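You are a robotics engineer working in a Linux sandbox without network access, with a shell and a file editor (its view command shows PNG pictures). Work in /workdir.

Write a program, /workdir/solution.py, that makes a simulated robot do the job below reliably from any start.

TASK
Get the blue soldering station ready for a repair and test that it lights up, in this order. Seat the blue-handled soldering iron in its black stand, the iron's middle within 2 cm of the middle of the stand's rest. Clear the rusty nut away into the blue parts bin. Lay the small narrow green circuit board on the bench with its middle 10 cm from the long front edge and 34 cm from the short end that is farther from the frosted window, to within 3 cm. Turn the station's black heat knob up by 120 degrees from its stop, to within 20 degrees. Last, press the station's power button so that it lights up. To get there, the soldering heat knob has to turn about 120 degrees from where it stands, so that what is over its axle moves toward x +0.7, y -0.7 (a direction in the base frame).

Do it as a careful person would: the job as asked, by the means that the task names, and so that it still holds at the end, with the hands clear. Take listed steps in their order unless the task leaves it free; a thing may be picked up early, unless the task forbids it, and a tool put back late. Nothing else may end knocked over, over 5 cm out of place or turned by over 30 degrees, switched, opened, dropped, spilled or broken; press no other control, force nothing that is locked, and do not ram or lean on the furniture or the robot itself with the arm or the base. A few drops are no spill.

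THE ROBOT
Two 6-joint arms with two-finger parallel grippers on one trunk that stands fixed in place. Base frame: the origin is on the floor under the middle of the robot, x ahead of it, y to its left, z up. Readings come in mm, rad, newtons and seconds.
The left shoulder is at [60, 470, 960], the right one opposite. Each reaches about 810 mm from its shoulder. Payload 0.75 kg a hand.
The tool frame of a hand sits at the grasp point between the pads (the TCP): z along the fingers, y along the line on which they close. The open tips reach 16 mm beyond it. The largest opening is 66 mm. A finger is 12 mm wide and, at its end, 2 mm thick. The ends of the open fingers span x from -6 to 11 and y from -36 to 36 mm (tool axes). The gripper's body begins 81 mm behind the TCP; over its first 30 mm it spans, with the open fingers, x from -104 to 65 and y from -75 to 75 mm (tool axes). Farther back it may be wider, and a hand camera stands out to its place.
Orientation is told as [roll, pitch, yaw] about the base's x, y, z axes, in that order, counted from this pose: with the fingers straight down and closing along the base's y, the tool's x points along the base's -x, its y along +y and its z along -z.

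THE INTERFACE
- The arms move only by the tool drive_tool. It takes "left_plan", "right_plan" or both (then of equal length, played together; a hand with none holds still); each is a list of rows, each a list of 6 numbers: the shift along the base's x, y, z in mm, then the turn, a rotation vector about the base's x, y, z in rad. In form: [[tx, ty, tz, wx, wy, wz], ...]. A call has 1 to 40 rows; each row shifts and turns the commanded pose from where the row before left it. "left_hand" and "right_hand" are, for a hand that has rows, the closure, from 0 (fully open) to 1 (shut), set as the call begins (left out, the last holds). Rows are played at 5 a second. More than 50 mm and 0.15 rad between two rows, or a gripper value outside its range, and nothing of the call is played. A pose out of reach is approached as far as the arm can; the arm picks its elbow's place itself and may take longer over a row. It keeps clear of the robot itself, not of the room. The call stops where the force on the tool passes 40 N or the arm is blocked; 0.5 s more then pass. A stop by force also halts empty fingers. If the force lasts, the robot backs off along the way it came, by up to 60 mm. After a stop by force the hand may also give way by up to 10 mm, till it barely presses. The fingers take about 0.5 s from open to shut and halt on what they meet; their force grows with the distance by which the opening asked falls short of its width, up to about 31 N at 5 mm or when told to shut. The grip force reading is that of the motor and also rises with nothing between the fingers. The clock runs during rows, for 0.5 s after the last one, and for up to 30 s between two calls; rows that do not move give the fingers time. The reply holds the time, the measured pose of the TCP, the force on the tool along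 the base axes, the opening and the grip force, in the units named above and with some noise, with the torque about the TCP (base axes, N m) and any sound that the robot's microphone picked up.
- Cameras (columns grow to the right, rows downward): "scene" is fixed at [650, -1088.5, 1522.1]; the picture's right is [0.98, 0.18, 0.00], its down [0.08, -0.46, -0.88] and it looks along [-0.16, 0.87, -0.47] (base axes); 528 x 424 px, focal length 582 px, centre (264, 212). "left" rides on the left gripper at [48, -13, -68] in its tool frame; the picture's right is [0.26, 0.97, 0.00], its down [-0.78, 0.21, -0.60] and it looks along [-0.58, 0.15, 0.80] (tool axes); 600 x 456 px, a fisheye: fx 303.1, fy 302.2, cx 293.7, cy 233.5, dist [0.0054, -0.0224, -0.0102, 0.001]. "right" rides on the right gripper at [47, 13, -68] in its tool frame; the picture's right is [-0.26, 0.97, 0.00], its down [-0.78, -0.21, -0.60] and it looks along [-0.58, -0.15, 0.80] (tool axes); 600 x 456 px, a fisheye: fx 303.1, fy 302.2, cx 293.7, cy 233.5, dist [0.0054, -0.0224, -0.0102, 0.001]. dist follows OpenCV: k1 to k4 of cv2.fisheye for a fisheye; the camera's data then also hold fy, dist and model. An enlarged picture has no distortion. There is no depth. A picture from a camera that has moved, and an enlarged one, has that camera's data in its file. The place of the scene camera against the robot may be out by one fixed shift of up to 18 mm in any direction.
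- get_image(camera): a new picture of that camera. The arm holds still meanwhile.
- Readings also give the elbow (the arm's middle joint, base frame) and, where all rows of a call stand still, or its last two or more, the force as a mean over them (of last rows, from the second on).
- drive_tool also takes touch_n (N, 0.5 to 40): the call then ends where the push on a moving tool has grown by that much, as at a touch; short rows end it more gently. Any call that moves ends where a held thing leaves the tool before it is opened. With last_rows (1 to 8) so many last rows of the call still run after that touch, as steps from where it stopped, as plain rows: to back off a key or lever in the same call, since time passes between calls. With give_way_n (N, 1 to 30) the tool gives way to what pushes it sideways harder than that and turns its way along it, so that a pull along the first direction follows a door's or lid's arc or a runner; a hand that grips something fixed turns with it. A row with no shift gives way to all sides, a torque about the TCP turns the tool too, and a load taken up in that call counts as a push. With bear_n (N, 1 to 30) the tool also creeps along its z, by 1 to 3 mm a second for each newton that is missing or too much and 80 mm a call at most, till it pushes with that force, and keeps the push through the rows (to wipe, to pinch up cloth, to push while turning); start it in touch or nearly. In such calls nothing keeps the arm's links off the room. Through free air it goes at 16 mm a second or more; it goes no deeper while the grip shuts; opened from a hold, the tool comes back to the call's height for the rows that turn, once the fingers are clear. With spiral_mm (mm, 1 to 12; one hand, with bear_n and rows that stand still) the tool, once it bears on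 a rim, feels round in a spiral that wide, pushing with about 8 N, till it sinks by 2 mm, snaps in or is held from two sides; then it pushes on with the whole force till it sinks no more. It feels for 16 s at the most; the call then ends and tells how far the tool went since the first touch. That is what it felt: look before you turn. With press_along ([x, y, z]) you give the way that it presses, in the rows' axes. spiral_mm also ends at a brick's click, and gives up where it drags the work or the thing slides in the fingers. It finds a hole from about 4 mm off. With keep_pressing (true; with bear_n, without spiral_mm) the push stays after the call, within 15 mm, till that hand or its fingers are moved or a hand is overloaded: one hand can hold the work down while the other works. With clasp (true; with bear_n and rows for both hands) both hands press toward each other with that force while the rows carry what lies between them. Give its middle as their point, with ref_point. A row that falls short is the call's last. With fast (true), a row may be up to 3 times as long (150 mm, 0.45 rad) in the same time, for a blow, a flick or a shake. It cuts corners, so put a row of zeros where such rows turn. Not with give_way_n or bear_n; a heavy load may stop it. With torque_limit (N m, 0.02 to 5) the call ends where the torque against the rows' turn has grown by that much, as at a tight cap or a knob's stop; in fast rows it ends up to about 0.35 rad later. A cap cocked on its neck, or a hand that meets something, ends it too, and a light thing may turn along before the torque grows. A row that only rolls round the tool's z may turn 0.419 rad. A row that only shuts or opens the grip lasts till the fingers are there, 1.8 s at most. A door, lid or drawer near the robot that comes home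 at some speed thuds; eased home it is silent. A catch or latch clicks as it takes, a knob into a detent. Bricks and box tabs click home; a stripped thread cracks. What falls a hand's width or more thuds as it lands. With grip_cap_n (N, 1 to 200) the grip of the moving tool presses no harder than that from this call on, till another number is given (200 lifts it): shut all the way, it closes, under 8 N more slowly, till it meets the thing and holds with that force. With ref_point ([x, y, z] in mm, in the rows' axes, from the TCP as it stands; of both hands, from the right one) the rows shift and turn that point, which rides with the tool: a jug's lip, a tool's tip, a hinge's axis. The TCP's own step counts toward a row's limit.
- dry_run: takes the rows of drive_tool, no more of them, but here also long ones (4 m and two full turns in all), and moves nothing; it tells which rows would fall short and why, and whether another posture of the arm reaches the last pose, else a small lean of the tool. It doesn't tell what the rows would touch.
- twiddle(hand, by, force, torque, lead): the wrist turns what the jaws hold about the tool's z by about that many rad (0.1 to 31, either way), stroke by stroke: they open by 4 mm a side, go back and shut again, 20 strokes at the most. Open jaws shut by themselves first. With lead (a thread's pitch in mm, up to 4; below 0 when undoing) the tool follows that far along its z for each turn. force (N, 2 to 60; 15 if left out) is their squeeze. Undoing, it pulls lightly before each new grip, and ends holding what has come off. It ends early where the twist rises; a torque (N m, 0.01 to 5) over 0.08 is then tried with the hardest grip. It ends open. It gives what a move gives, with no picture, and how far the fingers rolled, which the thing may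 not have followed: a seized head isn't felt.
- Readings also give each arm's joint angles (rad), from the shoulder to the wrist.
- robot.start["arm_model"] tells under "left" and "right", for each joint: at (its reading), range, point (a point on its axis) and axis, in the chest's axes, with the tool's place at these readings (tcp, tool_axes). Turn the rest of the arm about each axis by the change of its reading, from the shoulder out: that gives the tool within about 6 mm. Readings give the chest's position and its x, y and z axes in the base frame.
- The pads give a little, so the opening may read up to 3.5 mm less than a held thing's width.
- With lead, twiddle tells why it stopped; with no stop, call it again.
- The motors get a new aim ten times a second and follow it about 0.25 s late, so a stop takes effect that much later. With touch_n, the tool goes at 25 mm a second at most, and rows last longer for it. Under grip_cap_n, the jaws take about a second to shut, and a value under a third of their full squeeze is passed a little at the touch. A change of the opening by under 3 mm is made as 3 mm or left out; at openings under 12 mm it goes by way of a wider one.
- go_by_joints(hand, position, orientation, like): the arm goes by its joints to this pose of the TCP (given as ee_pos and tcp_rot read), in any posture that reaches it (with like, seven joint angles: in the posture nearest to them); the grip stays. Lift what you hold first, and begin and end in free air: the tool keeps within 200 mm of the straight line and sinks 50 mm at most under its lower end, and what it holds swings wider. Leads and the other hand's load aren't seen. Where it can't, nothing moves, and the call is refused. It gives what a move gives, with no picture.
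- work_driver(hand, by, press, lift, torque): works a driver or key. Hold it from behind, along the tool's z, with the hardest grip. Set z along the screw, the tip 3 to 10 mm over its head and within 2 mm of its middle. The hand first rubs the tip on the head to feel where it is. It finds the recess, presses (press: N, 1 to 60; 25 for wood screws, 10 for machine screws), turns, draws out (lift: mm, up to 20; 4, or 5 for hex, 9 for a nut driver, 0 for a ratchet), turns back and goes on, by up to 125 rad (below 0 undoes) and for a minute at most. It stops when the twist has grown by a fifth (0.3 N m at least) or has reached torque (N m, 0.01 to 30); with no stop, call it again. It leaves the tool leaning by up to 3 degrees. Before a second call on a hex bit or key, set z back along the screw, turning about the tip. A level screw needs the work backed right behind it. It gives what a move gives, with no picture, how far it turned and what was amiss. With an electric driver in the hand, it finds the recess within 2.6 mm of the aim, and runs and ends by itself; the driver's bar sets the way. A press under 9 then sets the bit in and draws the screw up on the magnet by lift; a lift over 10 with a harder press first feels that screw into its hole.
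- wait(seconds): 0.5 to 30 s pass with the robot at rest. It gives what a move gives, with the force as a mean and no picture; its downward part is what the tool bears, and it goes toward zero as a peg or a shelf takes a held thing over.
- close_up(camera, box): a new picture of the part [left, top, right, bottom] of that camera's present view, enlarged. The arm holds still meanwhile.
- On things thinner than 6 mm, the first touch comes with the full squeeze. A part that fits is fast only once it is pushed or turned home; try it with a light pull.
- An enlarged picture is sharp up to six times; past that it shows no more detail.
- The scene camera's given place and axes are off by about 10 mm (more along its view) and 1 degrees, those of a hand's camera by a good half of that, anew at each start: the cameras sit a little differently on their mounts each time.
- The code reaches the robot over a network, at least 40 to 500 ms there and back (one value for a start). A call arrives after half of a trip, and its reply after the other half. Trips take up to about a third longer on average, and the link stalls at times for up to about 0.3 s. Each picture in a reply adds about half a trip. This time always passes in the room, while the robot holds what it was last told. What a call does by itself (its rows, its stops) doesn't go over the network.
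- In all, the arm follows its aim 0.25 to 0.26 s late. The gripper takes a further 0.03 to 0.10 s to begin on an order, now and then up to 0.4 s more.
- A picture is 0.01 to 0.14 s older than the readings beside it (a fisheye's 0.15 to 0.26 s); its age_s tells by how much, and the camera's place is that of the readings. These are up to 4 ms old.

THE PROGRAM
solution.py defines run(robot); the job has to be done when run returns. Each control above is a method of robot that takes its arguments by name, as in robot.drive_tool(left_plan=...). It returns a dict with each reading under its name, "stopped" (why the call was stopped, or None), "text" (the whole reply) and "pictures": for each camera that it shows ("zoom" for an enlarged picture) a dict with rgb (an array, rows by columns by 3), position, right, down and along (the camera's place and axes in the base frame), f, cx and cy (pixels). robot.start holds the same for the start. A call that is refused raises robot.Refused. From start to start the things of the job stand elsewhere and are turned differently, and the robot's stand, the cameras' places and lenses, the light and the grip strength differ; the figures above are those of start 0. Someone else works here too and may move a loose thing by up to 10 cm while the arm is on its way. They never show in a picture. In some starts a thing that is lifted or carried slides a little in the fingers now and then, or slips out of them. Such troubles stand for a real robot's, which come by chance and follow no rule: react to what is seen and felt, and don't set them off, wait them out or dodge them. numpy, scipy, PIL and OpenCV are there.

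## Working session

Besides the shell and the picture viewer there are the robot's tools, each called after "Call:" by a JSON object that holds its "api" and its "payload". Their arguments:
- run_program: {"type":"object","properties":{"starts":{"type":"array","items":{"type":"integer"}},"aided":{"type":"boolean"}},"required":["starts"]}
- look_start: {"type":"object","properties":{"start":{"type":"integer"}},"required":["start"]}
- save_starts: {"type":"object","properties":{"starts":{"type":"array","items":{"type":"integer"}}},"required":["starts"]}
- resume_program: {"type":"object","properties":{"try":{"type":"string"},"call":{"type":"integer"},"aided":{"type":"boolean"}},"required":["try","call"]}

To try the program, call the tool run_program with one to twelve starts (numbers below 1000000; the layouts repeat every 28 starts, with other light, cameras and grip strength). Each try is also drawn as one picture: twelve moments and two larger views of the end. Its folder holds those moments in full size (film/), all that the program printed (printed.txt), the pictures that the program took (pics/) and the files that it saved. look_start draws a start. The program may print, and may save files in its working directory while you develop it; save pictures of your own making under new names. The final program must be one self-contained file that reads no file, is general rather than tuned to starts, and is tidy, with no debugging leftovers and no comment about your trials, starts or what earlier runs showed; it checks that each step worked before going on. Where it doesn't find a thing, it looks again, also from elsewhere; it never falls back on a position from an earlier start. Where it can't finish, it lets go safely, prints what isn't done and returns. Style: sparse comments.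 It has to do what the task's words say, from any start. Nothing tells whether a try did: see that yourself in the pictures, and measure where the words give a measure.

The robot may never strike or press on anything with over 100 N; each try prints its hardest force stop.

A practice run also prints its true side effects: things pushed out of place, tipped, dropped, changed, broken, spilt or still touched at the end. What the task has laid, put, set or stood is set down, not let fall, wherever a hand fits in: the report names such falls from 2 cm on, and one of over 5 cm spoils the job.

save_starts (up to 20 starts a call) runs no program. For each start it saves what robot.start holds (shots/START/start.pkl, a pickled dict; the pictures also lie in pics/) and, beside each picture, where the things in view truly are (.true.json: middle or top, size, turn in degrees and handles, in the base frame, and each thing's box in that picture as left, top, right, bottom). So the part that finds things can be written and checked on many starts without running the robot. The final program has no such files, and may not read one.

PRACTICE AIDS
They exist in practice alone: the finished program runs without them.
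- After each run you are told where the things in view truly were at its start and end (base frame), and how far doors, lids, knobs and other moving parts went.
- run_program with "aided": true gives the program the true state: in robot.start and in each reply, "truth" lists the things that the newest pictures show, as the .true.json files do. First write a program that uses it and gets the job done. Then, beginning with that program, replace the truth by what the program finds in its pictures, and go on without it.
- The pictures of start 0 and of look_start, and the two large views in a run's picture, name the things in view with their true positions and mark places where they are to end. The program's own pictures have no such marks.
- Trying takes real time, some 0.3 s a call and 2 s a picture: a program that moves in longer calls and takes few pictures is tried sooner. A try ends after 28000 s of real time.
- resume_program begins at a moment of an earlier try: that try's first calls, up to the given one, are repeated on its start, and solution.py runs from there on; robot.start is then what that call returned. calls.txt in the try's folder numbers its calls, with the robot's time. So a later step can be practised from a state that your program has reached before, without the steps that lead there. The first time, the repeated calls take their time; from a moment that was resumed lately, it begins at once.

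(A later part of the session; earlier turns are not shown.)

```bash
cd /workdir && wc -l src/*.py && cat dev/build.sh && cat src/c_things.py
```

```text
  101 src/a_kin.py
  222 src/b_view.py
  363 src/c_things.py
  152 src/d_arm.py
  348 src/e_cell.py
  627 src/f_job.py
 1813 total
#!/bin/bash
# build.sh [final]: the practice build sends its chatter to trace.txt
cd /workdir
if [ "$1" = final ]; then cat src/*.py > solution.py; else
{ cat src/*.py; sed 's/\bprint(/_say(/g' dev/wrap.py; cat <<'PY'
def _say(*a):
    with open('trace.txt','a') as f: print(*a,file=f)
PY
} > solution.py; fi
python3 -c "exec(open('solution.py').read())"


# ---------------------------------------------------------------- finding things

def colours(view):
    red, blue, light = view.red, view.blue, view.light
    bluish = (blue - red > np.where(light < -1, 0.75, 0.52)) & (blue > 0.22) & (light > -2)
    grey = (np.abs(red + 0.1) < 0.2) & (np.abs(blue - 0.18) < 0.27) & ~view.wood & ~bluish
    brown = (red > 0.08) & (blue < 0.2) & (light < -0.55) & (light > -2)
    ground = cv2.morphologyEx(light, cv2.MORPH_OPEN, np.ones((9, 9)))
    return {"glint": grey & (light > ground + 0.4) & (ground < -0.8), "wood": view.wood, "green": (red < -0.3) & (blue < 0.12), "brown": brown,
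            "steel": bluish & (blue < 0.26 - 0.7 * red), "navy": bluish & (blue >= 0.26 - 0.7 * red),
            "dark": (grey & (light < -0.6) | (light <= -2)) & ~brown, "pale": grey & (light >= -0.6)}


def box(x, y, z):
    return np.array(list(itertools.product(x, y, z)), float)


def rod(sections, n=12):
    """A round body along x, from (x, radius) pairs."""
    angles = np.arange(n) * 2 * np.pi / n
    return np.array([(x, r * np.cos(a), r * np.sin(a)) for x, r in sections for a in angles])


def mirrored(corners):
    return [np.array(corners, float) * [1, s, 1] for s in (-1, 1)]


class Shape:
    """Convex parts, each with a score for every colour that may show where it appears."""

    def __init__(self, height, footprint, turns, solids, *layers, sides=1, detail=160, kind=None):
        self.kind = kind or self
        self.height, self.footprint, self.turns, self.sides, self.detail = height, np.array(footprint, float), turns, sides, detail
        self.solids = np.array(solids, float)
        self.scores = [scores for scores, _ in layers]
        self.parts = [(k + 1, part) for k, (_, parts) in enumerate(layers) for part in parts]
        self.corners = np.concatenate([part for _, part in self.parts])
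        self.middle = np.array([self.footprint[:2].mean(), 0, 0])
        self.radius = np.linalg.norm(self.corners - self.middle, axis=1).max()
        self.bounds = self.corners.min(0), self.corners.max(0)


FOREIGN = {"wood": -1, "pale": -1, "green": -1, "brown": -1, "steel": -1, "navy": -1}
V_PLATES = [[(x + t, y, z) for t in (-2, 2) for y, z in ((0, -22), (22, -22), (22, 17), (0, -4))] for x in (-29, 26)]

IRON = Shape(11, (-101, 15, 10), 2, [[(-101, -11, -11), (15, 11, 11)], [(15, -4, -4), (103, 4, 4)]],
             ({**FOREIGN, "steel": 1, "navy": 0, "pale": -0.3},
              [rod([(-101, 5), (-89, 10), (5, 10)]), rod([(5, 10), (11, 11.5), (15, 11.5)])]),
             ({"dark": 1.5, "wood": -1, "steel": -1}, [rod([(-114, 2.5), (-103, 2.5)], 6)]))
STAND = Shape(31, (-46, 104, 35), 2,
              [[(-46, -35, -31), (104, 35, -21)], [(-31, -22, -21), (-27, 22, 18)], [(24, -22, -21), (28, 22, 18)]],
              ({**FOREIGN, "dark": 1, "glint": -2, "steel": 0, "brown": 0}, [box((-46, 104), (-35, 35), (-31, -21))]),
              ({**FOREIGN, "dark": 1, "glint": 8, "wood": -2.5, "pale": -0.3, "steel": 0, "brown": 0}, [half for plate in V_PLATES for half in mirrored(plate)]))
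NUT = Shape(6, (-11, 11, 11), 1, [[(-11, -11, -6), (11, 11, 6)]],
            ({**FOREIGN, "brown": 1, "dark": 0.2}, [rod([(-6, 12), (6, 12)], 6)[:, [1, 2, 0]]]), sides=6)
BOARD = Shape(3.5, (-42, 42, 10), 1, [[(-42.5, -10, -3.5), (42.5, 10, 3.5)]],
              ({**FOREIGN, "green": 1, "pale": 0.3}, [box((-42.5, 42.5), (-10, 10), (1.5, 3.5))]), sides=2)
# How these two may lie after a fall.
NUT_ON_EDGE = Shape(10.5, (-11, 11, 6), 1, [[(-12, -6, -10.5), (12, 6, 10.5)]],
                    ({**FOREIGN, "brown": 1, "dark": 0.5, "pale": 0}, [NUT.corners @ rx(np.pi / 2)]), sides=2, kind=NUT)
BOARD_UPTURNED = Shape(3.5, BOARD.footprint, 1, BOARD.solids,
                       ({**FOREIGN, "brown": 1, "dark": 0.4, "pale": 0}, [box((-42.5, 42.5), (-10, 10), (-3, 0))]), sides=2, kind=BOARD)
BIN = Shape(62, (-117, 117, 75), 2,
            [[(-117, -75, -62), (117, 75, -59)], [(-117, -75, -62), (117, -68, 63)], [(-117, 68, -62), (117, 75, 63)],
             [(-117, -75, -62), (-110, 75, 63)], [(110, -75, -62), (117, 75, 63)]],
            ({**FOREIGN, "navy": 1, "steel": 0.2, "pale": -0.15, "dark": 0.2},
             [box((-113, 113), (-71, 71), (-62, 0)), box((-116, -112), (-75, 75), (0, 63)),
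              *mirrored([(x, y, z) for y in (70, 75) for x, z in ((-113, 0), (113, 0), (116, 63), (-116, 63))])]))
DISPLAY = (-10.3, 44.7), (29, 49.6)
CONTROLS = [rod([(-15.5, 10.5), (0, 10.5)], 24) + [0, -26, 0], rod([(-3, 8.3), (0, 8.3)], 24) + [0, 34, 0], box((0, 0), *DISPLAY)]
STATION = Shape(26, (0, 150, 65), 4, [[(0, -65, -26), (150, 65, 69)], [(-15, -37, -11), (0, -15, 11)]],
                ({**FOREIGN, "steel": 1, "navy": 0, "pale": -0.3}, [box((0, 150), (-65, 65), (-26, 69))]),
                ({**FOREIGN, "pale": 1, "dark": -0.3, "steel": -0.3}, [box((0, 0), (-63, 63), (-24, 67))]),
                ({"dark": 2, "pale": -2, "wood": -2}, CONTROLS))
PANEL = Shape(26, (0, 0, 65), 1, STATION.solids, ({"dark": 1, "brown": 1, "glint": 1, "pale": -1, "wood": -1}, CONTROLS), detail=480)


class Thing:
    def __init__(self, shape, p, R, score=0.0, quality=0.0, seen=0.0):
        self.shape, self.p, self.R = shape, np.asarray(p, float), R
        self.score, self.quality, self.seen = score, quality, seen

    def world(self, X):
        return self.p + np.asarray(X) @ self.R.T

    def held_by(self, p, R):
        return Thing(self.shape, p + R @ self.p, R @ self.R)


def evidence(view, scores):
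    return (sum(view.colours[name] * np.float32(score) for name, score in scores.items()) * view.seen).astype(np.float32)


class Cutout:
    """A view's evidence for a shape, redrawn without distortion around the place where it is expected."""

    def __init__(self, view, shape, centre):
        distance, size = np.linalg.norm(centre - view.p), shape.detail
        z = (centre - view.p) / distance
        x = unit(np.cross(view.R[:, 1], z))
        reach = np.tan(min(np.arcsin(min((1.1 * shape.radius + 15) / distance, 1)), 1.1))
        self.p, self.R, self.f, self.size = view.p, np.c_[x, np.cross(z, x), z], size / 2 / reach, size
        self.weight = (distance / self.f) ** 2 * 200 / max(distance, 120)
        grid = (np.arange(size) - size / 2) / self.f
        px = view.pixel(view.p + np.dstack(np.meshgrid(grid, grid, [1.0])) @ self.R.T).astype(np.float32)
        layers = [evidence(view, scores) for scores in shape.scores] + [view.seen.astype(np.float32)]
        *self.layers, self.seen = [cv2.remap(layer, px, None, cv2.INTER_LINEAR) for layer in layers]

    def draw(self, shape, p, R):
        label = np.zeros((self.size, self.size), np.uint8)
        for layer, part in shape.parts:
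            X = (part @ R.T + p - self.p) @ self.R
            px = X[:, :2] / np.maximum(X[:, 2:], 10) * self.f + self.size / 2
            cv2.fillConvexPoly(label, cv2.convexHull((px * 16).astype(np.int32)), layer, shift=4)
        return label

    def score(self, shape, p, R):
        label = self.draw(shape, p, R)
        return self.weight * sum(layer[label == k + 1].sum() for k, layer in enumerate(self.layers))


def fit(guess, views, moves=None, first_step=8.0):
    """Shift and turn a thing till its outline fits the views. Each move is a shift and a turn, for about 1 mm."""
    shape = guess.shape
    if moves is None:
        spin = 1.5 / shape.radius * UP
        moves = [[*guess.R[:, 0], 0, 0, 0], [*guess.R[:, 1], 0, 0, 0], [*np.cross(guess.R @ shape.middle, spin), *spin]]
    moves = np.array(moves, float)
    cutouts = [Cutout(view, shape, guess.world(shape.middle)) for view in views]
    cutouts = [c for c in cutouts if c.seen[c.draw(shape, guess.p, guess.R) > 0].any()]

    def pose(x):
        return guess.p + x @ moves[:, :3], Rotation.from_rotvec(x @ moves[:, 3:]).as_matrix() @ guess.R

    def score(x):
        return sum(c.score(shape, *pose(x)) for c in cutouts)

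    x, step = np.zeros(len(moves)), first_step
    best, ways = score(x), [np.array(w) for w in itertools.product((-1, 0, 1), repeat=len(moves)) if 0 < np.abs(w).sum() < 3]
    for _ in range(40):
        before = best
        for way in ways:
            value = score(x + step * way)
            if value > best:
                best, x = value, x + step * way
        step /= 1 if best > before else 2
        if step < 0.4:
            break
    if first_step > 2 and np.abs(x).max() > 6:
        # Scores can be compared only where the cutouts are centred on the things.
        return fit(Thing(shape, *pose(x)), views, moves, 2.0)
    shown = [(c, c.seen[c.draw(shape, *pose(x)) > 0]) for c in cutouts]
    area = sum(c.weight * seen.sum() for c, seen in shown)
    return Thing(shape, *pose(x), best, best / (area + 1e-6), max([seen.mean() for _, seen in shown if seen.size], default=0))


def settled(iron, views):
    """The iron refitted with every freedom but its roll."""
    shifts = [[*axis, 0, 0, 0] for axis in iron.R.T]
    return fit(iron, views, shifts + [[*np.cross(axis, 0.9 * iron.R[:, 0]), *axis / 50] for axis in iron.R.T[1:]], 2.0)


def streak(view, iron):
    """How clearly a straight bright line shows where the iron's shaft would be."""
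    side = unit(np.cross(iron.R[:, 0], view.p - iron.p))
    X = iron.p + np.arange(22, 76)[:, None, None] * iron.R[:, 0] + np.linspace(-10, 10, 41)[:, None] * side
    rows = cv2.remap(view.light, view.pixel(X).astype(np.float32), None, cv2.INTER_LINEAR)
    rows = rows[view.sample(view.seen, X[:, 10:31]).all(1)]
    if len(rows) < 15:
        return 0.02
    across = np.median(rows, 0)
    return max(across[k] - max(across[k - 8:k].min(), across[k + 1:k + 9].min()) for k in range(12, 29))


def reverse(thing, views):
    return fit(Thing(thing.shape, thing.world(2 * thing.shape.middle), thing.R @ rz(np.pi)), views, first_step=4.0)


def headed(iron, views):
    """The iron, or its reverse if the shaft shows at the other end."""
    return max(iron, reverse(iron, views), key=lambda iron: max(streak(view, iron) for view in views) + 2 * iron.quality)


def fit_raised(old, stand, views):
    """The iron on or beside its stand. One picture does not tell its height, so then it keeps the one it had."""
    fits = [fit(Thing(IRON, old.p, rz(bearing(old.R[:, 0])) @ ry(-np.arcsin(old.R[2, 0]))), views, first_step=4.0)]
    if len(views) == 1:
        return fits[0]
    lying = stand.R @ rz(np.pi * (stand.R[:, 0] @ old.R[:, 0] < 0))
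    for ahead, dip in ((40, 0.1), (22, -0.3)):
        R = lying @ ry(dip)
        lever = ahead * R[:, 0]
        moves = [[*R[:, 0], 0, 0, 0]] + [[*np.cross(axis, lever) / 50, *axis / 50] for axis in (R[:, 1], UP)]
        fits.append(fit(Thing(IRON, stand.p + lying @ [-28, 0, 9] + lever, R), views, moves, 4.0))
    return settled(max(fits, key=lambda iron: iron.score), views)


def plan_grid(cell, height):
    axes = [MAP_ORIGIN[i] + np.arange(0, MAP_SIZE[i], cell) for i in (0, 1)]
    return np.dstack(np.meshgrid(*axes, [height]))


def search(shape, views, allowed, height, tries=3):
    """The best fit among the places where the plan view at that height resembles the shape's footprint."""
    cell = 2 if shape.radius < 100 else 4
    X = plan_grid(cell, TOP + height)
    votes = sum(view.sample(evidence(view, shape.scores[0]), X) for view in views)
    plan = (votes / (0.3 + sum(view.sample(view.seen, X) * 1.0 for view in views))).astype(np.float32)
    back, front, side = shape.footprint
    length = (front - back) / 2
    span = np.arange(-(n := int(np.hypot(length, side) + 14) // cell), n + 1) * cell
    yaws, maps = np.arange(0, np.pi, np.pi / 24 if shape.sides < 6 else np.pi), []
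    for yaw in yaws:
        local = np.abs(np.dstack(np.meshgrid(span, span)) @ rz(yaw)[:2, :2]) - [length, side]
        inner, ring = local.max(2) <= 0, (local.max(2) > 3) & (local.max(2) < 13)
        maps.append(cv2.filter2D(plan + 1, -1, inner / inner.sum() - 0.8 * ring / ring.sum()))
    strength, found = np.max(maps, 0) * allowed(X), []
    for _ in range(tries):
        at = np.unravel_index(strength.argmax(), strength.shape)
        if strength[at] < 0.3:
            break
        yaw = yaws[np.argmax([m[at] for m in maps])]
        turned = [rz(yaw + 2 * np.pi * k / shape.turns) for k in range(shape.turns)] + [rz(yaw + np.pi / 6)] * (len(yaws) == 1)
        fits = [fit(Thing(shape, [*(X[at] - R @ shape.middle)[:2], TOP + shape.height], R), views) for R in turned]
        best = max(fits, key=lambda thing: thing.score)
        found.append((best.quality + strength[at], best))
        if found[-1][0] > 1.9:
            break
        strength[np.linalg.norm(X - X[at], axis=2) < length + 10] = 0
    return max(found, key=lambda pair: pair[0], default=(0, None))[1]


def find_bench(views, station):
    """The corner nearest to the robot, and axes along the long front edge, into the depth and up."""
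    X = plan_grid(2, TOP)
    wood = np.sum([view.sample(morph(view.wood & view.seen, cv2.MORPH_OPEN, 5), X) for view in views], 0)
    floor = np.sum([view.sample(morph(view.colours["pale"] & view.seen, cv2.MORPH_OPEN, 5), X) for view in views], 0)
    # The bench's side and its shelf are of wood too, but where they show, some other view sees the floor.
    rim = X[morph((wood > 0) & (floor == 0), cv2.MORPH_OPEN, 9) & morph(floor > 0, cv2.MORPH_DILATE, 7)]
    core = X[morph(wood - 2 * floor >= 3, cv2.MORPH_OPEN, 21)]

    def edge(normal):
        count, bins = np.histogram(rim @ normal, np.percentile(core @ normal, 3) + np.arange(-200, 30, 1.0))
        count = np.convolve(count, np.ones(7), "same")
        return count.max(), bins[count.argmax()] - 1

    if len(core):
        R = max((rz(np.radians(a) - np.pi / 2) @ station.R for a in np.arange(-15, 15, 0.25)),
                key=lambda R: edge(R[:, 0])[0] + edge(R[:, 1])[0])
        (end, u), (front, v) = edge(R[:, 0]), edge(R[:, 1])
        if end > 40 and front > 100:
            return R @ [u, v, TOP], R
    return None


def hidden_by(thing, eye, X):
    """Whether the thing's bounding box lies between the eye and the points X."""
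    start, way = (eye - thing.p) @ thing.R, (X - eye) @ thing.R + 1e-9
    ends = np.stack([(bound - start) / way for bound in thing.shape.bounds])
    near, far = ends.min(0).max(-1), ends.max(0).min(-1)
    return (near < far) & (near < 1)


def distance_to(thing, X, solids=None):
    """Signed distance from the thing's solid boxes, or from the given ones."""
    local = (X - thing.p) @ thing.R
    out = []
    for low, high in thing.shape.solids if solids is None else solids:
        beyond = np.maximum(low - local, local - high)
        out.append(np.linalg.norm(np.maximum(beyond, 0), axis=-1) + np.minimum(beyond.max(-1), 0))
    return np.min(out, 0)


def outline(view, things):
    mask = np.zeros(view.seen.shape, np.uint8)
    for thing in things:
        for _, part in thing.shape.parts:
            px = view.pixel(thing.world(wire(part)))
            if np.abs(px).max() < 1200:
                cv2.fillConvexPoly(mask, cv2.convexHull(px.astype(np.int32)), 1)
    return mask > 0


def without(view, things):
    """The view with these things blanked out."""
    view = copy.copy(view)
    view.seen = view.seen & ~(morph(outline(view, things), cv2.MORPH_DILATE, 13) & ~view.wood)
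    return view


def lead_marks(view, things):
    """For each pixel, the angle to the middle of the nearest thin dark line, and that to anything dark or hidden."""
    bright = np.where(view.seen, view.light + np.maximum(view.blue, 0), -3).astype(np.float32)
    around = cv2.morphologyEx(bright, cv2.MORPH_CLOSE, cv2.getStructuringElement(cv2.MORPH_ELLIPSE, (21, 21)))
    thin = (bright < around - 0.4) & (bright < -0.45) & (view.light < -0.78)
    black = [Thing(PANEL, t.p, t.R) if t.shape is STATION else t for t in things if t.shape.kind in (STAND, NUT, STATION)]
    thin &= view.seen & ~view.colours["green"] & ~view.colours["brown"] & ~morph(outline(view, black), cv2.MORPH_DILATE, 5)
    depth = blur(cv2.distanceTransform(thin.astype(np.uint8), cv2.DIST_L2, 3), 0.8)
    middle = thin & (depth > cv2.dilate(depth, np.ones((5, 5))) - 0.6)
    return [cv2.distanceTransform((~mask).astype(np.uint8), cv2.DIST_L2, 3) / view.camera.f[0] for mask in (middle, thin | (bright < -0.7))]


def thinned(X):
    for _ in range(2):
        X = np.array([X[near].mean(0) for near in cKDTree(X).query_ball_point(X, 10)])
    return X


def bridges(X):
    """Curves between the strands' ends that face each other; the lead does not show where it touches a dark thing."""
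    ends, curves = [], [X[:0]]
    for point, near in zip(X, cKDTree(X).query_ball_point(X, 18)):
        rays = [unit(point - other) for other in X[near] if np.linalg.norm(point - other) > 7]
        if rays and np.linalg.norm(np.mean(rays, 0)) > 0.9 and all(np.linalg.norm(point - end) > 2 for end, _ in ends):
            ends.append((point, unit(np.mean(rays, 0))))
    t = np.linspace(0, 1, 13)[:, None]
    for (a, from_a), (b, from_b) in itertools.combinations(ends, 2):
        length = np.linalg.norm(b - a)
        if length < 60 and min(from_a @ (b - a), from_b @ (a - b)) > 0.6 * length:
            curves.append(a + t * t * (3 - 2 * t) * (b - a) + length * t * (1 - t) * ((1 - t) * from_a + t * from_b))
    return np.concatenate(curves)


def joined(X):
    """The points that form long strands, with the short gaps between them filled."""
    links = minimum_spanning_tree(cKDTree(X).sparse_distance_matrix(cKDTree(X), 46)).tocoo()
    label = connected_components(links, directed=False)[1]
    long = np.isin(label, [k for k in np.unique(label) if np.linalg.norm(np.ptp(X[label == k], axis=0)) > 45])
    gaps = long[links.row] & (links.data > 8)
    return np.concatenate([X[long], bridges(X[long]), *np.linspace(X[links.row[gaps]], X[links.col[gaps]], 9)[1:-1]])


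def skirting(X, nut):
    """The lead's points, with those that would lie in the nut moved out beside it."""
    outward = (X - nut.p) * [1, 1, 0]
    distance = np.linalg.norm(outward, axis=1, keepdims=True) + 1e-9
    return X + outward / distance * np.maximum(0, 13 - distance) * (X[:, 2:] < TOP + 25)


def trace_lead(views, corner, axes, things):
    """Points that look like a thin dark line from several places, like nothing else from any, and explain those lines best."""
    grid = np.stack(np.meshgrid(np.arange(-80, 420, 4.0), np.arange(-80, 420, 4.0), np.arange(-38, 150, 4.0)), -1)
    X = (corner + grid[(grid[..., 2] > 0) | (grid[..., :2].min(-1) < 0)] @ axes.T).astype(np.float32)
    marks = [lead_marks(view, things) for view in views]
    for view, (_, blocked) in zip(views, marks):
        X = X[view.sample(blocked * view.wood, X) * np.linalg.norm(X - view.p, axis=1) < 3.5]
    X = X[np.min([distance_to(thing, X) for thing in things], 0) > 2]
    hits, sight, denied = [], np.zeros(X.shape), False
    for view, (line, blocked) in zip(views, marks):
        reach = np.linalg.norm(X - view.p, axis=1)
        hits.append(np.maximum(0, 1 - ((1 - view.sample(1 - line, X)) * reach / 4.5) ** 2))
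        denied |= ~np.any([hidden_by(thing, view.p, X) for thing in things], 0) & (view.sample(blocked, X) * reach > 3.5)
        sight += hits[-1][:, None] * (X - view.p) / reach[:, None]
    votes = np.sum(hits, 0)
    keep = ~denied & (votes > 1.4) & (np.linalg.norm(sight, axis=1) < 0.985 * votes)
    X, votes, wins = X[keep], votes[keep], 0
    for view, hit in zip(views, np.array(hits)[:, keep] > 0.3):
        best = np.zeros(view.seen.shape, np.float32)
        np.maximum.at(best, tuple(np.rint(view.pixel(X[hit])).astype(int).T[::-1]), votes[hit])
        wins += hit & (votes > view.sample(cv2.dilate(best, np.ones((7, 7))), X) - 0.35)
    return joined(thinned(X[wins >= 2])) if np.any(wins >= 2) else X[:0]
```

```bash
cd /workdir && cat src/e_cell.py
```

```text
# ---------------------------------------------------------------- the workplace

NAMES = {IRON: "iron", STAND: "stand", NUT: "nut", BOARD: "circuit board", BIN: "bin", STATION: "station"}
# The height at which a thing is sought in the plan view, and the least quality of a fit that counts.
SOUGHT = {IRON: (11, 0.4), STAND: (8, 0.6), NUT: (6, 0.35), BOARD: (7, 0.5), BIN: (50, 0.55), STATION: (95, 0.5)}
# Places to look from, in rounds: how far before the station, to its left and over the bench, and the hand's turn.
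SURVEY = [[(235, -60, 195, 0), (130, 30, 180, 0), (240, 150, 190, 0), (170, 235, 180, 0.25)],
          [(290, 220, 220, -0.4), (280, 40, 220, 0.4)], [(200, -120, 200, 0.5), (200, 80, 170, -0.5)]]
# Bench places from which every part of the lead shows at least three times: along, deep, the hand's turn in degrees, height.
SCAN = [(200, 0, 70, 200), (20, 0, 90, 200), (80, 100, 110, 200), (200, 150, 130, 250), (200, 200, 50, 200), (20, 200, 50, 200)]
MISLEADING = {IRON: (STATION, BIN), STAND: (IRON,)}
FORMS = {NUT: (NUT, NUT_ON_EDGE), BOARD: (BOARD, BOARD_UPTURNED)}


class Way:
    """A pose of the hand, the opening for it, and the offset from which it is approached in a straight line."""

    def __init__(self, cost, p, R, gap, back, swing=(0, 0, 0)):
        self.cost, self.p, self.R, self.gap, self.back, self.swing = cost, p, R, gap, back, np.array(swing, float)

    def at(self, share):
        return self.p + share * self.back, Rotation.from_rotvec(share * self.swing).as_matrix() @ self.R

    def follow(self, old, new):
        """Keep the pose relative to a thing that turns out to stand elsewhere."""
        alike = [new.R @ rz(2 * np.pi * k / new.shape.sides) @ old.R.T for k in range(new.shape.sides)]
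        swing = max(alike, key=np.trace)
        self.p, self.R = new.p + swing @ (self.p - old.p), swing @ self.R

    def allow_for(self, old, new):
        """Keep the load's pose although it turns out to lie differently in the hand."""
        goal = old.held_by(self.p, self.R)
        self.R = goal.R @ new.R.T
        self.p = goal.p - self.R @ new.p


def strain(q):
    return 15 * max(0, 0.85 - q[2]) + 20 * max(0, q[4] - 2.05) + 10 * max(0, 0.5 - q[4])


class Workplace:
    """What is known of the bench, and how the arms get about on it."""

    def __init__(self, robot):
        self.robot = robot
        self.left, self.right = Arm(robot, "left"), Arm(robot, "right")
        self.things, self.views, self.lead = {}, [], None
        self.corner = self.axes = self.grain = self.home = None
        self.loose, self.missing, self.working = [BIN, STAND, IRON, NUT, BOARD], [], self.right

    def spot(self, along, deep, high=0.0):
        return self.corner + self.axes @ [along, deep, high]

    def heading(self, degrees):
        """A direction counted from the bench's front edge."""
        return bearing(self.axes[:, 0]) + np.radians(degrees)

    def vantage(self, arm, point, heading, height=180):
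        """The most upright hand that looks at this point of the bench from that height."""
        point = np.array([*point[:2], TOP])
        outward = unit((point - SHOULDER[arm.side]) * [1, 1, 0])
        for bend, swing, tilt in itertools.product((0.75, 0.45), (0, 0.4, -0.4), degrees(0, 48, 3)):
            R = turn(np.cross(outward, UP), tilt) @ hand_rot(heading + swing)
            q = arm.solve(point - R @ [-20, 0, height / np.cos(tilt)], R)
            if q is not None and q[2] > bend and q[4] < 2.1 and (arm.load is None or abs(q[5] - arm.q[5]) < 2):
                return q
        raise Trouble("a place to look from is out of reach")

    def sight_station(self, arm):
        """Look round from high up till the station shows."""
        shots = []
        for x, y, heading in ((350, -200, 45), (350, -200, 10), (350, -200, 80), (420, -280, 45), (330, -100, 25)):
            arm.jump(np.array([x, y, 1170.0]), hand_rot(np.radians(heading)))
            shots.append(arm.snap())
            arm.camera.learn_tint([shot[0] for shot in shots])
            station = search(STATION, [arm.view(shots[-1])], lambda X: True, SOUGHT[STATION][0])
            if station and station.quality > SOUGHT[STATION][1]:
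                return station, shots[-1]
        raise Trouble("the station is not in sight")

    def survey(self):
        """Map the bench's grain and find its edges, with more pictures if the first ones do not do."""
        arm = self.right
        station, *shots = self.sight_station(arm)
        facing = bearing(station.R[:, 0])
        for places in SURVEY:
            for out, aside, high, swing in places:
                arm.follow(arm.glide(arm.q, self.vantage(arm, station.world([-out, aside, 0]), facing + swing, high)))
                shots.append(arm.snap())
            if not arm.calibrate(shots):
                continue
            self.views, n = [arm.view(shot) for shot in shots], len(shots)
            shared = np.kron(np.ones((n, n)), offset_doubt(arm.side, arm.read, 0.05, 3))
            if align(self.views, shared + np.eye(6 * n) * 0.004**2, (25, 8, 4))[1] < 0.4:
                continue
            station = fit(station, self.views)
            if bench := find_bench(self.views, station):
                break
        else:
            raise Trouble("the bench cannot be made out")
        arm.offset, arm.doubt, arm.checked_at = self.views[-1].offset, np.eye(6) * 0.003**2, arm.read
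        self.grain, self.things[STATION], (self.corner, self.axes) = merge_grain(self.views), station, bench
        for shape in self.loose:
            self.find(shape, self.views)

    def wake_left(self):
        """Calibrate the left camera and find its place on the bench's map."""
        arm = self.left
        self.hand_over(arm)
        arm.jump(np.array([350, 250, 1170.0]), hand_rot(-np.pi / 4))
        shots = [arm.snap()]
        for place, swing, high in (((30, 230), 0, 205), ((70, 110), 15, 180), ((110, 170), -25, 190), ((60, 60), 45, 210)):
            arm.follow(arm.glide(arm.q, self.vantage(arm, self.spot(*place), self.heading(swing), high)))
            shots.append(arm.snap())
            if len(shots) > 2 and arm.calibrate(shots):
                views = [view for view in map(arm.view, shots[:0:-1]) if self.locate(arm, view)]
                if len(views) > 1:
                    self.views += views
                    return
        raise Trouble("the left camera does not know the bench")

    def locate(self, arm, view):
        moved = np.linalg.norm(view.q - arm.checked_at)
        doubt = arm.doubt + offset_doubt(arm.side, view.q, 0.003 + 0.012 * moved, 0.7 + 2.5 * moved)
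        known = np.trace(arm.doubt) < 0.04**2
        for reaches in [(10, 4)] * int(known) + [(45, 12, 4)]:
            view.place(arm.offset)
            new_doubt, agreed = align([view], doubt, reaches, self.grain)
            if agreed > 0.4:
                arm.offset, arm.doubt, arm.checked_at = view.offset, new_doubt, view.q
                return True
        view.place(arm.offset)
        return False

    def look(self, arm):
        view = arm.view(arm.snap())
        self.locate(arm, view)
        if arm.load is not None:
            self.check_load(arm, view)
            view = without(view, [arm.load.held_by(*arm.pose)])
        self.views.append(view)
        return view

    def check_load(self, arm, view):
        """See how far the load has slid or swung between the pads; one picture does not tell how deep it lies."""
        (p, R), shape = arm.pose, arm.load.shape
        guess = arm.load.held_by(p, R)
        moves = [[*R[:, 0], 0, 0, 0], [*np.cross(R[:, 1], guess.p - p) / 50, *R[:, 1] / 50]]
        thing, still = (fit(guess, [self.apart(view, shape)], moves[:1 if shape.kind is NUT else 2], step) for step in (4.0, 0.0))
        if thing.quality > SOUGHT[shape.kind][1] and thing.seen > 0.3 and thing.score > 1.04 * still.score:
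            arm.load = Thing(shape, (thing.p - p) @ R, R.T @ thing.R, quality=thing.quality)

    def apart(self, view, shape):
        """The view without the things that could pass for this one, or that lie on it."""
        return without(view, [self.things[other] for other in MISLEADING.get(shape, ()) if other in self.things])

    def find(self, shape, views, reach=160):
        """Update a thing that stands on the bench, within reach of its last place, from these views; whether it was seen."""
        height, least = SOUGHT[shape]
        old, deepest = self.things.get(shape), 520 if shape is BIN else 380
        views = [self.apart(view, shape) for view in views]
        others = [self.things[other] for other in (STATION, BIN) if other in self.things and other is not shape]

        def allowed(X):
            at = (X - self.corner) @ self.axes
            inside = (at[..., 0] > -10) & (at[..., 0] < 600) & (at[..., 1] > -10) & (at[..., 1] < deepest)
            near = np.any([np.linalg.norm(X - view.p, axis=-1) < 360 + 2 * shape.radius for view in views], 0)
            if old:
                near &= np.linalg.norm((X - old.p)[..., :2], axis=-1) < reach
            return inside & near & ~np.any([np.all([hidden_by(t, view.p, X) for view in views], 0) for t in others], 0)

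        if shape is IRON and old and self.home and np.linalg.norm(old.p - self.things[STAND].p) < 110:
            thing = fit_raised(old, self.things[STAND], views)
            raised = thing.p[2] > TOP + 17
            if raised and thing.quality > 0.6 and thing.seen > 0.3:
                self.things[IRON] = thing
                return True
            if raised and len(views) == 1:
                return False
        for form in sorted(FORMS.get(shape, [shape]), key=lambda form: bool(old) and form is not old.shape):
            guess = old and Thing(form, [*old.p[:2], TOP + form.height], rz(bearing(old.R[:, 0])))
            thing = guess and fit(guess, views)
            still = old and np.linalg.norm(thing.p - guess.p) < 8
            found = [thing] if old and thing.seen > (0.12 if still else 0.5) else []
            if not found or not still or thing.quality < least + 0.15:
                thing = search(form, views, allowed, height)
                found += [thing] if thing and thing.seen > 0.5 and allowed(thing.p) else []
            if shape in (STAND, IRON) and self.home:
                found = [thing if thing.R[:, 0] @ old.R[:, 0] > 0 else reverse(thing, views) for thing in found]
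            if found := [thing for thing in found if thing.quality > least]:
                thing = max(found, key=lambda thing: thing.score)
                self.things[shape] = headed(thing, views) if shape is IRON and not self.home else thing
                return True
        return False

    def hunt(self, arm, shape):
        """Look for a thing from more and more places."""
        views, facing = [], bearing(-arm.pose[1][:, 0]) if arm.load else self.heading(90 if arm is self.right else 0)
        places = [self.things[shape].p + rz(facing) @ [0, s * (40 + 0.65 * shape.radius), 0] for s in (-1, 1) if shape in self.things]
        places += [self.spot(*place) for place in ((100, 60), (100, 190), (300, 50), (280, 190), (450, 120))[:5 if arm is self.right else 2]]
        for place, swing in zip(places, itertools.cycle((0.2, -0.2))):
            self.travel(arm, self.vantage(arm, place, facing + swing))
            views.append(self.look(arm))
            if self.find(shape, views[-2:], 160 if len(views) < 3 else np.inf):
                return
        raise Trouble(f"the {NAMES[shape]} is not in sight")

    def scan(self, keep=False):
        """Look over the bench afresh, and trace the lead."""
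        arm, self.views = self.right, self.views if keep else []
        arm.set_gap(OPEN)
        for along, deep, swing, high in SCAN:
            self.travel(arm, self.vantage(arm, self.spot(along, deep), self.heading(swing), high), floor=140)
            self.look(arm)
        self.missing = [shape for shape in self.loose if not self.find(shape, self.views)]
        X = trace_lead(self.views, self.corner, self.axes, list(self.things.values()))
        X = X[distance_to(self.things[STATION], X, [((0, -70, -30), (300, 55, 200))]) > 0]
        if NUT in self.loose and NUT not in self.missing:
            X = skirting(X, self.things[NUT])
        if IRON not in self.missing:
            X = np.concatenate([X, self.things[IRON].world(np.outer(np.arange(-125, -102, 4), [1, 0, 0]))])
        self.lead = cKDTree(X) if len(X) else None

    def make_sure(self, *shapes):
        for shape in shapes:
            if shape in self.missing:
                self.hunt(self.right, shape)

    def near_lead(self, thing):
        """How near to a thing the lead passes, seen from above."""
        if self.lead is None:
            return np.inf
        return distance_to(thing, self.lead.data * [1, 1, 0] + thing.p[2] * UP).min()

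    def snare(self, p, R, gap):
        """From 0 to 1, how surely the lead runs between the fingers, so that the closed hand would carry it off."""
        if self.lead is None:
            return 0
        X, width = (self.lead.data - p) @ R, np.where(self.lead.data[:, 2] < TOP + 9, 10, 14)
        between = (np.abs(X[:, 1]) < gap / 2 + 3) & (X[:, 2] > -75) & (X[:, 2] < 20)
        return min(1, (width - np.abs(X[:, 0] - 4.5))[between].max(initial=0) / 6)

    def shove(self, start, end):
        """How far fingers that go this way over the bench would push the lead before them."""
        X, low = np.linspace(start, end, 16), self.lead.data[self.lead.data[:, 2] < TOP + 45]
        distance = np.linalg.norm((X[:, None] - low)[..., :2], axis=-1).min(1, initial=50)
        hit = distance < min(distance[0] - 2, 14)
        return np.linalg.norm(end - X[hit.argmax()]) * hit.any()

    def balls(self, arm, path, gap):
        balls = hand_balls(arm.side, round(gap))
        if arm.load is not None:
            held = np.concatenate([padded(low, high, min(high - low) / 2) for low, high in arm.load.shape.solids])
            balls = np.concatenate([balls, np.c_[arm.load.world(held[:, :3]), held[:, 3]]])
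        links = [chain(arm.side, q) for q in path]
        X = np.array([np.concatenate([p + balls[:, :3] @ R.T, np.linspace(wrist, elbow, 7)]) for elbow, wrist, p, R in links])
        return X, np.r_[balls[:, 3], [35] * 7], len(hand_balls(arm.side, round(gap)))

    def clearance(self, arm, path, gap, skip=(), rests_on=(), floor=None):
        """For each pose, the least distance to solid things, and that to the lead."""
        X, radius, own = self.balls(arm, path, gap)
        height = X[..., 2] - radius - TOP
        bulky = radius > 7.5
        bulky[own:-7] = False
        solid = height[:, bulky].min(1)
        far_end = np.maximum(490 - (X - self.corner) @ self.axes[:, 0] - radius, height - 50)
        solid = np.minimum(solid, far_end[:, bulky].min(1))
        for shape, thing in self.things.items():
            if shape not in skip and (arm.load is None or shape is not arm.load.shape.kind):
                distance = distance_to(thing, X, thing.shape.solids[int(shape is floor):]) - radius
                solid = np.minimum(solid, (distance[:, :own] if shape in rests_on else distance).min(1))
        lead = np.full(len(X), 30.0)
        if self.lead is not None and (arm.load is None or arm.load.shape not in (IRON, STAND)):
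            lead = np.minimum(lead, (self.lead.query(X, distance_upper_bound=65)[0] - radius).min(1))
        return solid, lead

    def crowding(self, arm, path, gap, **contacts):
        solid, lead = (distance.min() for distance in self.clearance(arm, path, gap, **contacts))
        return max(0, 14 - solid) ** 2 / 10 + 40 * (solid < 0) + 1.3 * max(0, 9 - lead)

    def best_way(self, arm, ways, **contacts):
        """The cheapest of the ways, counting in the arm's strain and what the hand would come near."""
        ranked, best = [], None
        for way in ways:
            q = arm.solve(way.p, way.R)
            if q is not None:
                way.cost += strain(q) + (40 * self.snare(way.p, way.R, way.gap) if arm.load is None else 0)
                ranked.append((way, q))
        for way, q in sorted(ranked, key=lambda pair: pair[0].cost):
            if best and way.cost >= best.cost:
                break
            path = [arm.solve(*way.at(share)) for share in np.linspace(0, 1, 2 + int(np.linalg.norm(way.back) / 13))]
            if any(q is None for q in path) or best and way.cost + self.crowding(arm, [q], way.gap, **contacts) >= best.cost:
                continue
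            way.cost += max(self.crowding(arm, path, way.gap, **contacts), self.crowding(arm, [q], min(way.gap, 20), **contacts))
            best = way if not best or way.cost < best.cost else best
        return best

    def park(self, arm):
        self.travel(arm, nearest(arm.side, SHOULDER[arm.side] * [1, 0.9, 1] + [290, 0, 185], hand_rot(0)), floor=140)

    def hand_over(self, arm):
        """Take the other hand out of this one's way."""
        if self.working is not arm:
            self.park(self.working)
            self.working = arm

    def travel(self, arm, goal, within=np.inf, floor=0):
        """Go to these joint angles, swinging up from the shoulder no higher than the way requires."""

        def raised(q, level):
            for _ in range(3):
                X, radius, _ = self.balls(arm, [q], arm.gap)
                lack = TOP + level - (X[0, :, 2] - radius).min()
                q = q - [0, max(lack, 0) / np.hypot(*(X[0, 0] - SHOULDER[arm.side])[:2]), 0, 0, 0, 0]
            return q

        self.hand_over(arm)
        for _ in range(1 if arm.load else 3):
            start, routes = arm.q, []
            for level in [level for level in (12, 35, 60, 85, 110, 140, 170, 200) if level >= floor]:
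                middle = [raised(q, level) for q in [start] + arm.glide(start, goal)]
                path = arm.glide(start, middle[0], 15) + middle + arm.glide(middle[-1], goal, 15)
                solid, lead = self.clearance(arm, path, arm.gap)
                lack = max(0, min(16, solid[0] - 1, solid[-1] - 1) - solid.min()) * 3
                lack += max(0, min(12, lead[0] - 1, lead[-1] - 1) - lead.min())
                routes.append((lack + level / 100, path))
                if lack == 0:
                    break
            stopped = arm.follow(min(routes, key=lambda route: route[0])[1], within)
            if not stopped or self.lost(arm):
                return
        raise Trouble(f"the {arm.side} arm is held up: {stopped}")

    def approach(self, arm, way):
        self.travel(arm, nearest(arm.side, *way.at(1)), within=5)

    def lost(self, arm):
        return arm.load is not None and (arm.gap < 5 and arm.load.shape is not STAND or arm.squeeze < 5)

    def straight(self, arm, *poses, step=8, **options):
        path, start = [], arm.pose
        for pose in poses:
            path += arm.line(start, pose, step) or arm.glide(path[-1] if path else arm.q, nearest(arm.side, *pose), step)
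            start = pose
        return arm.follow(path, **options)
```

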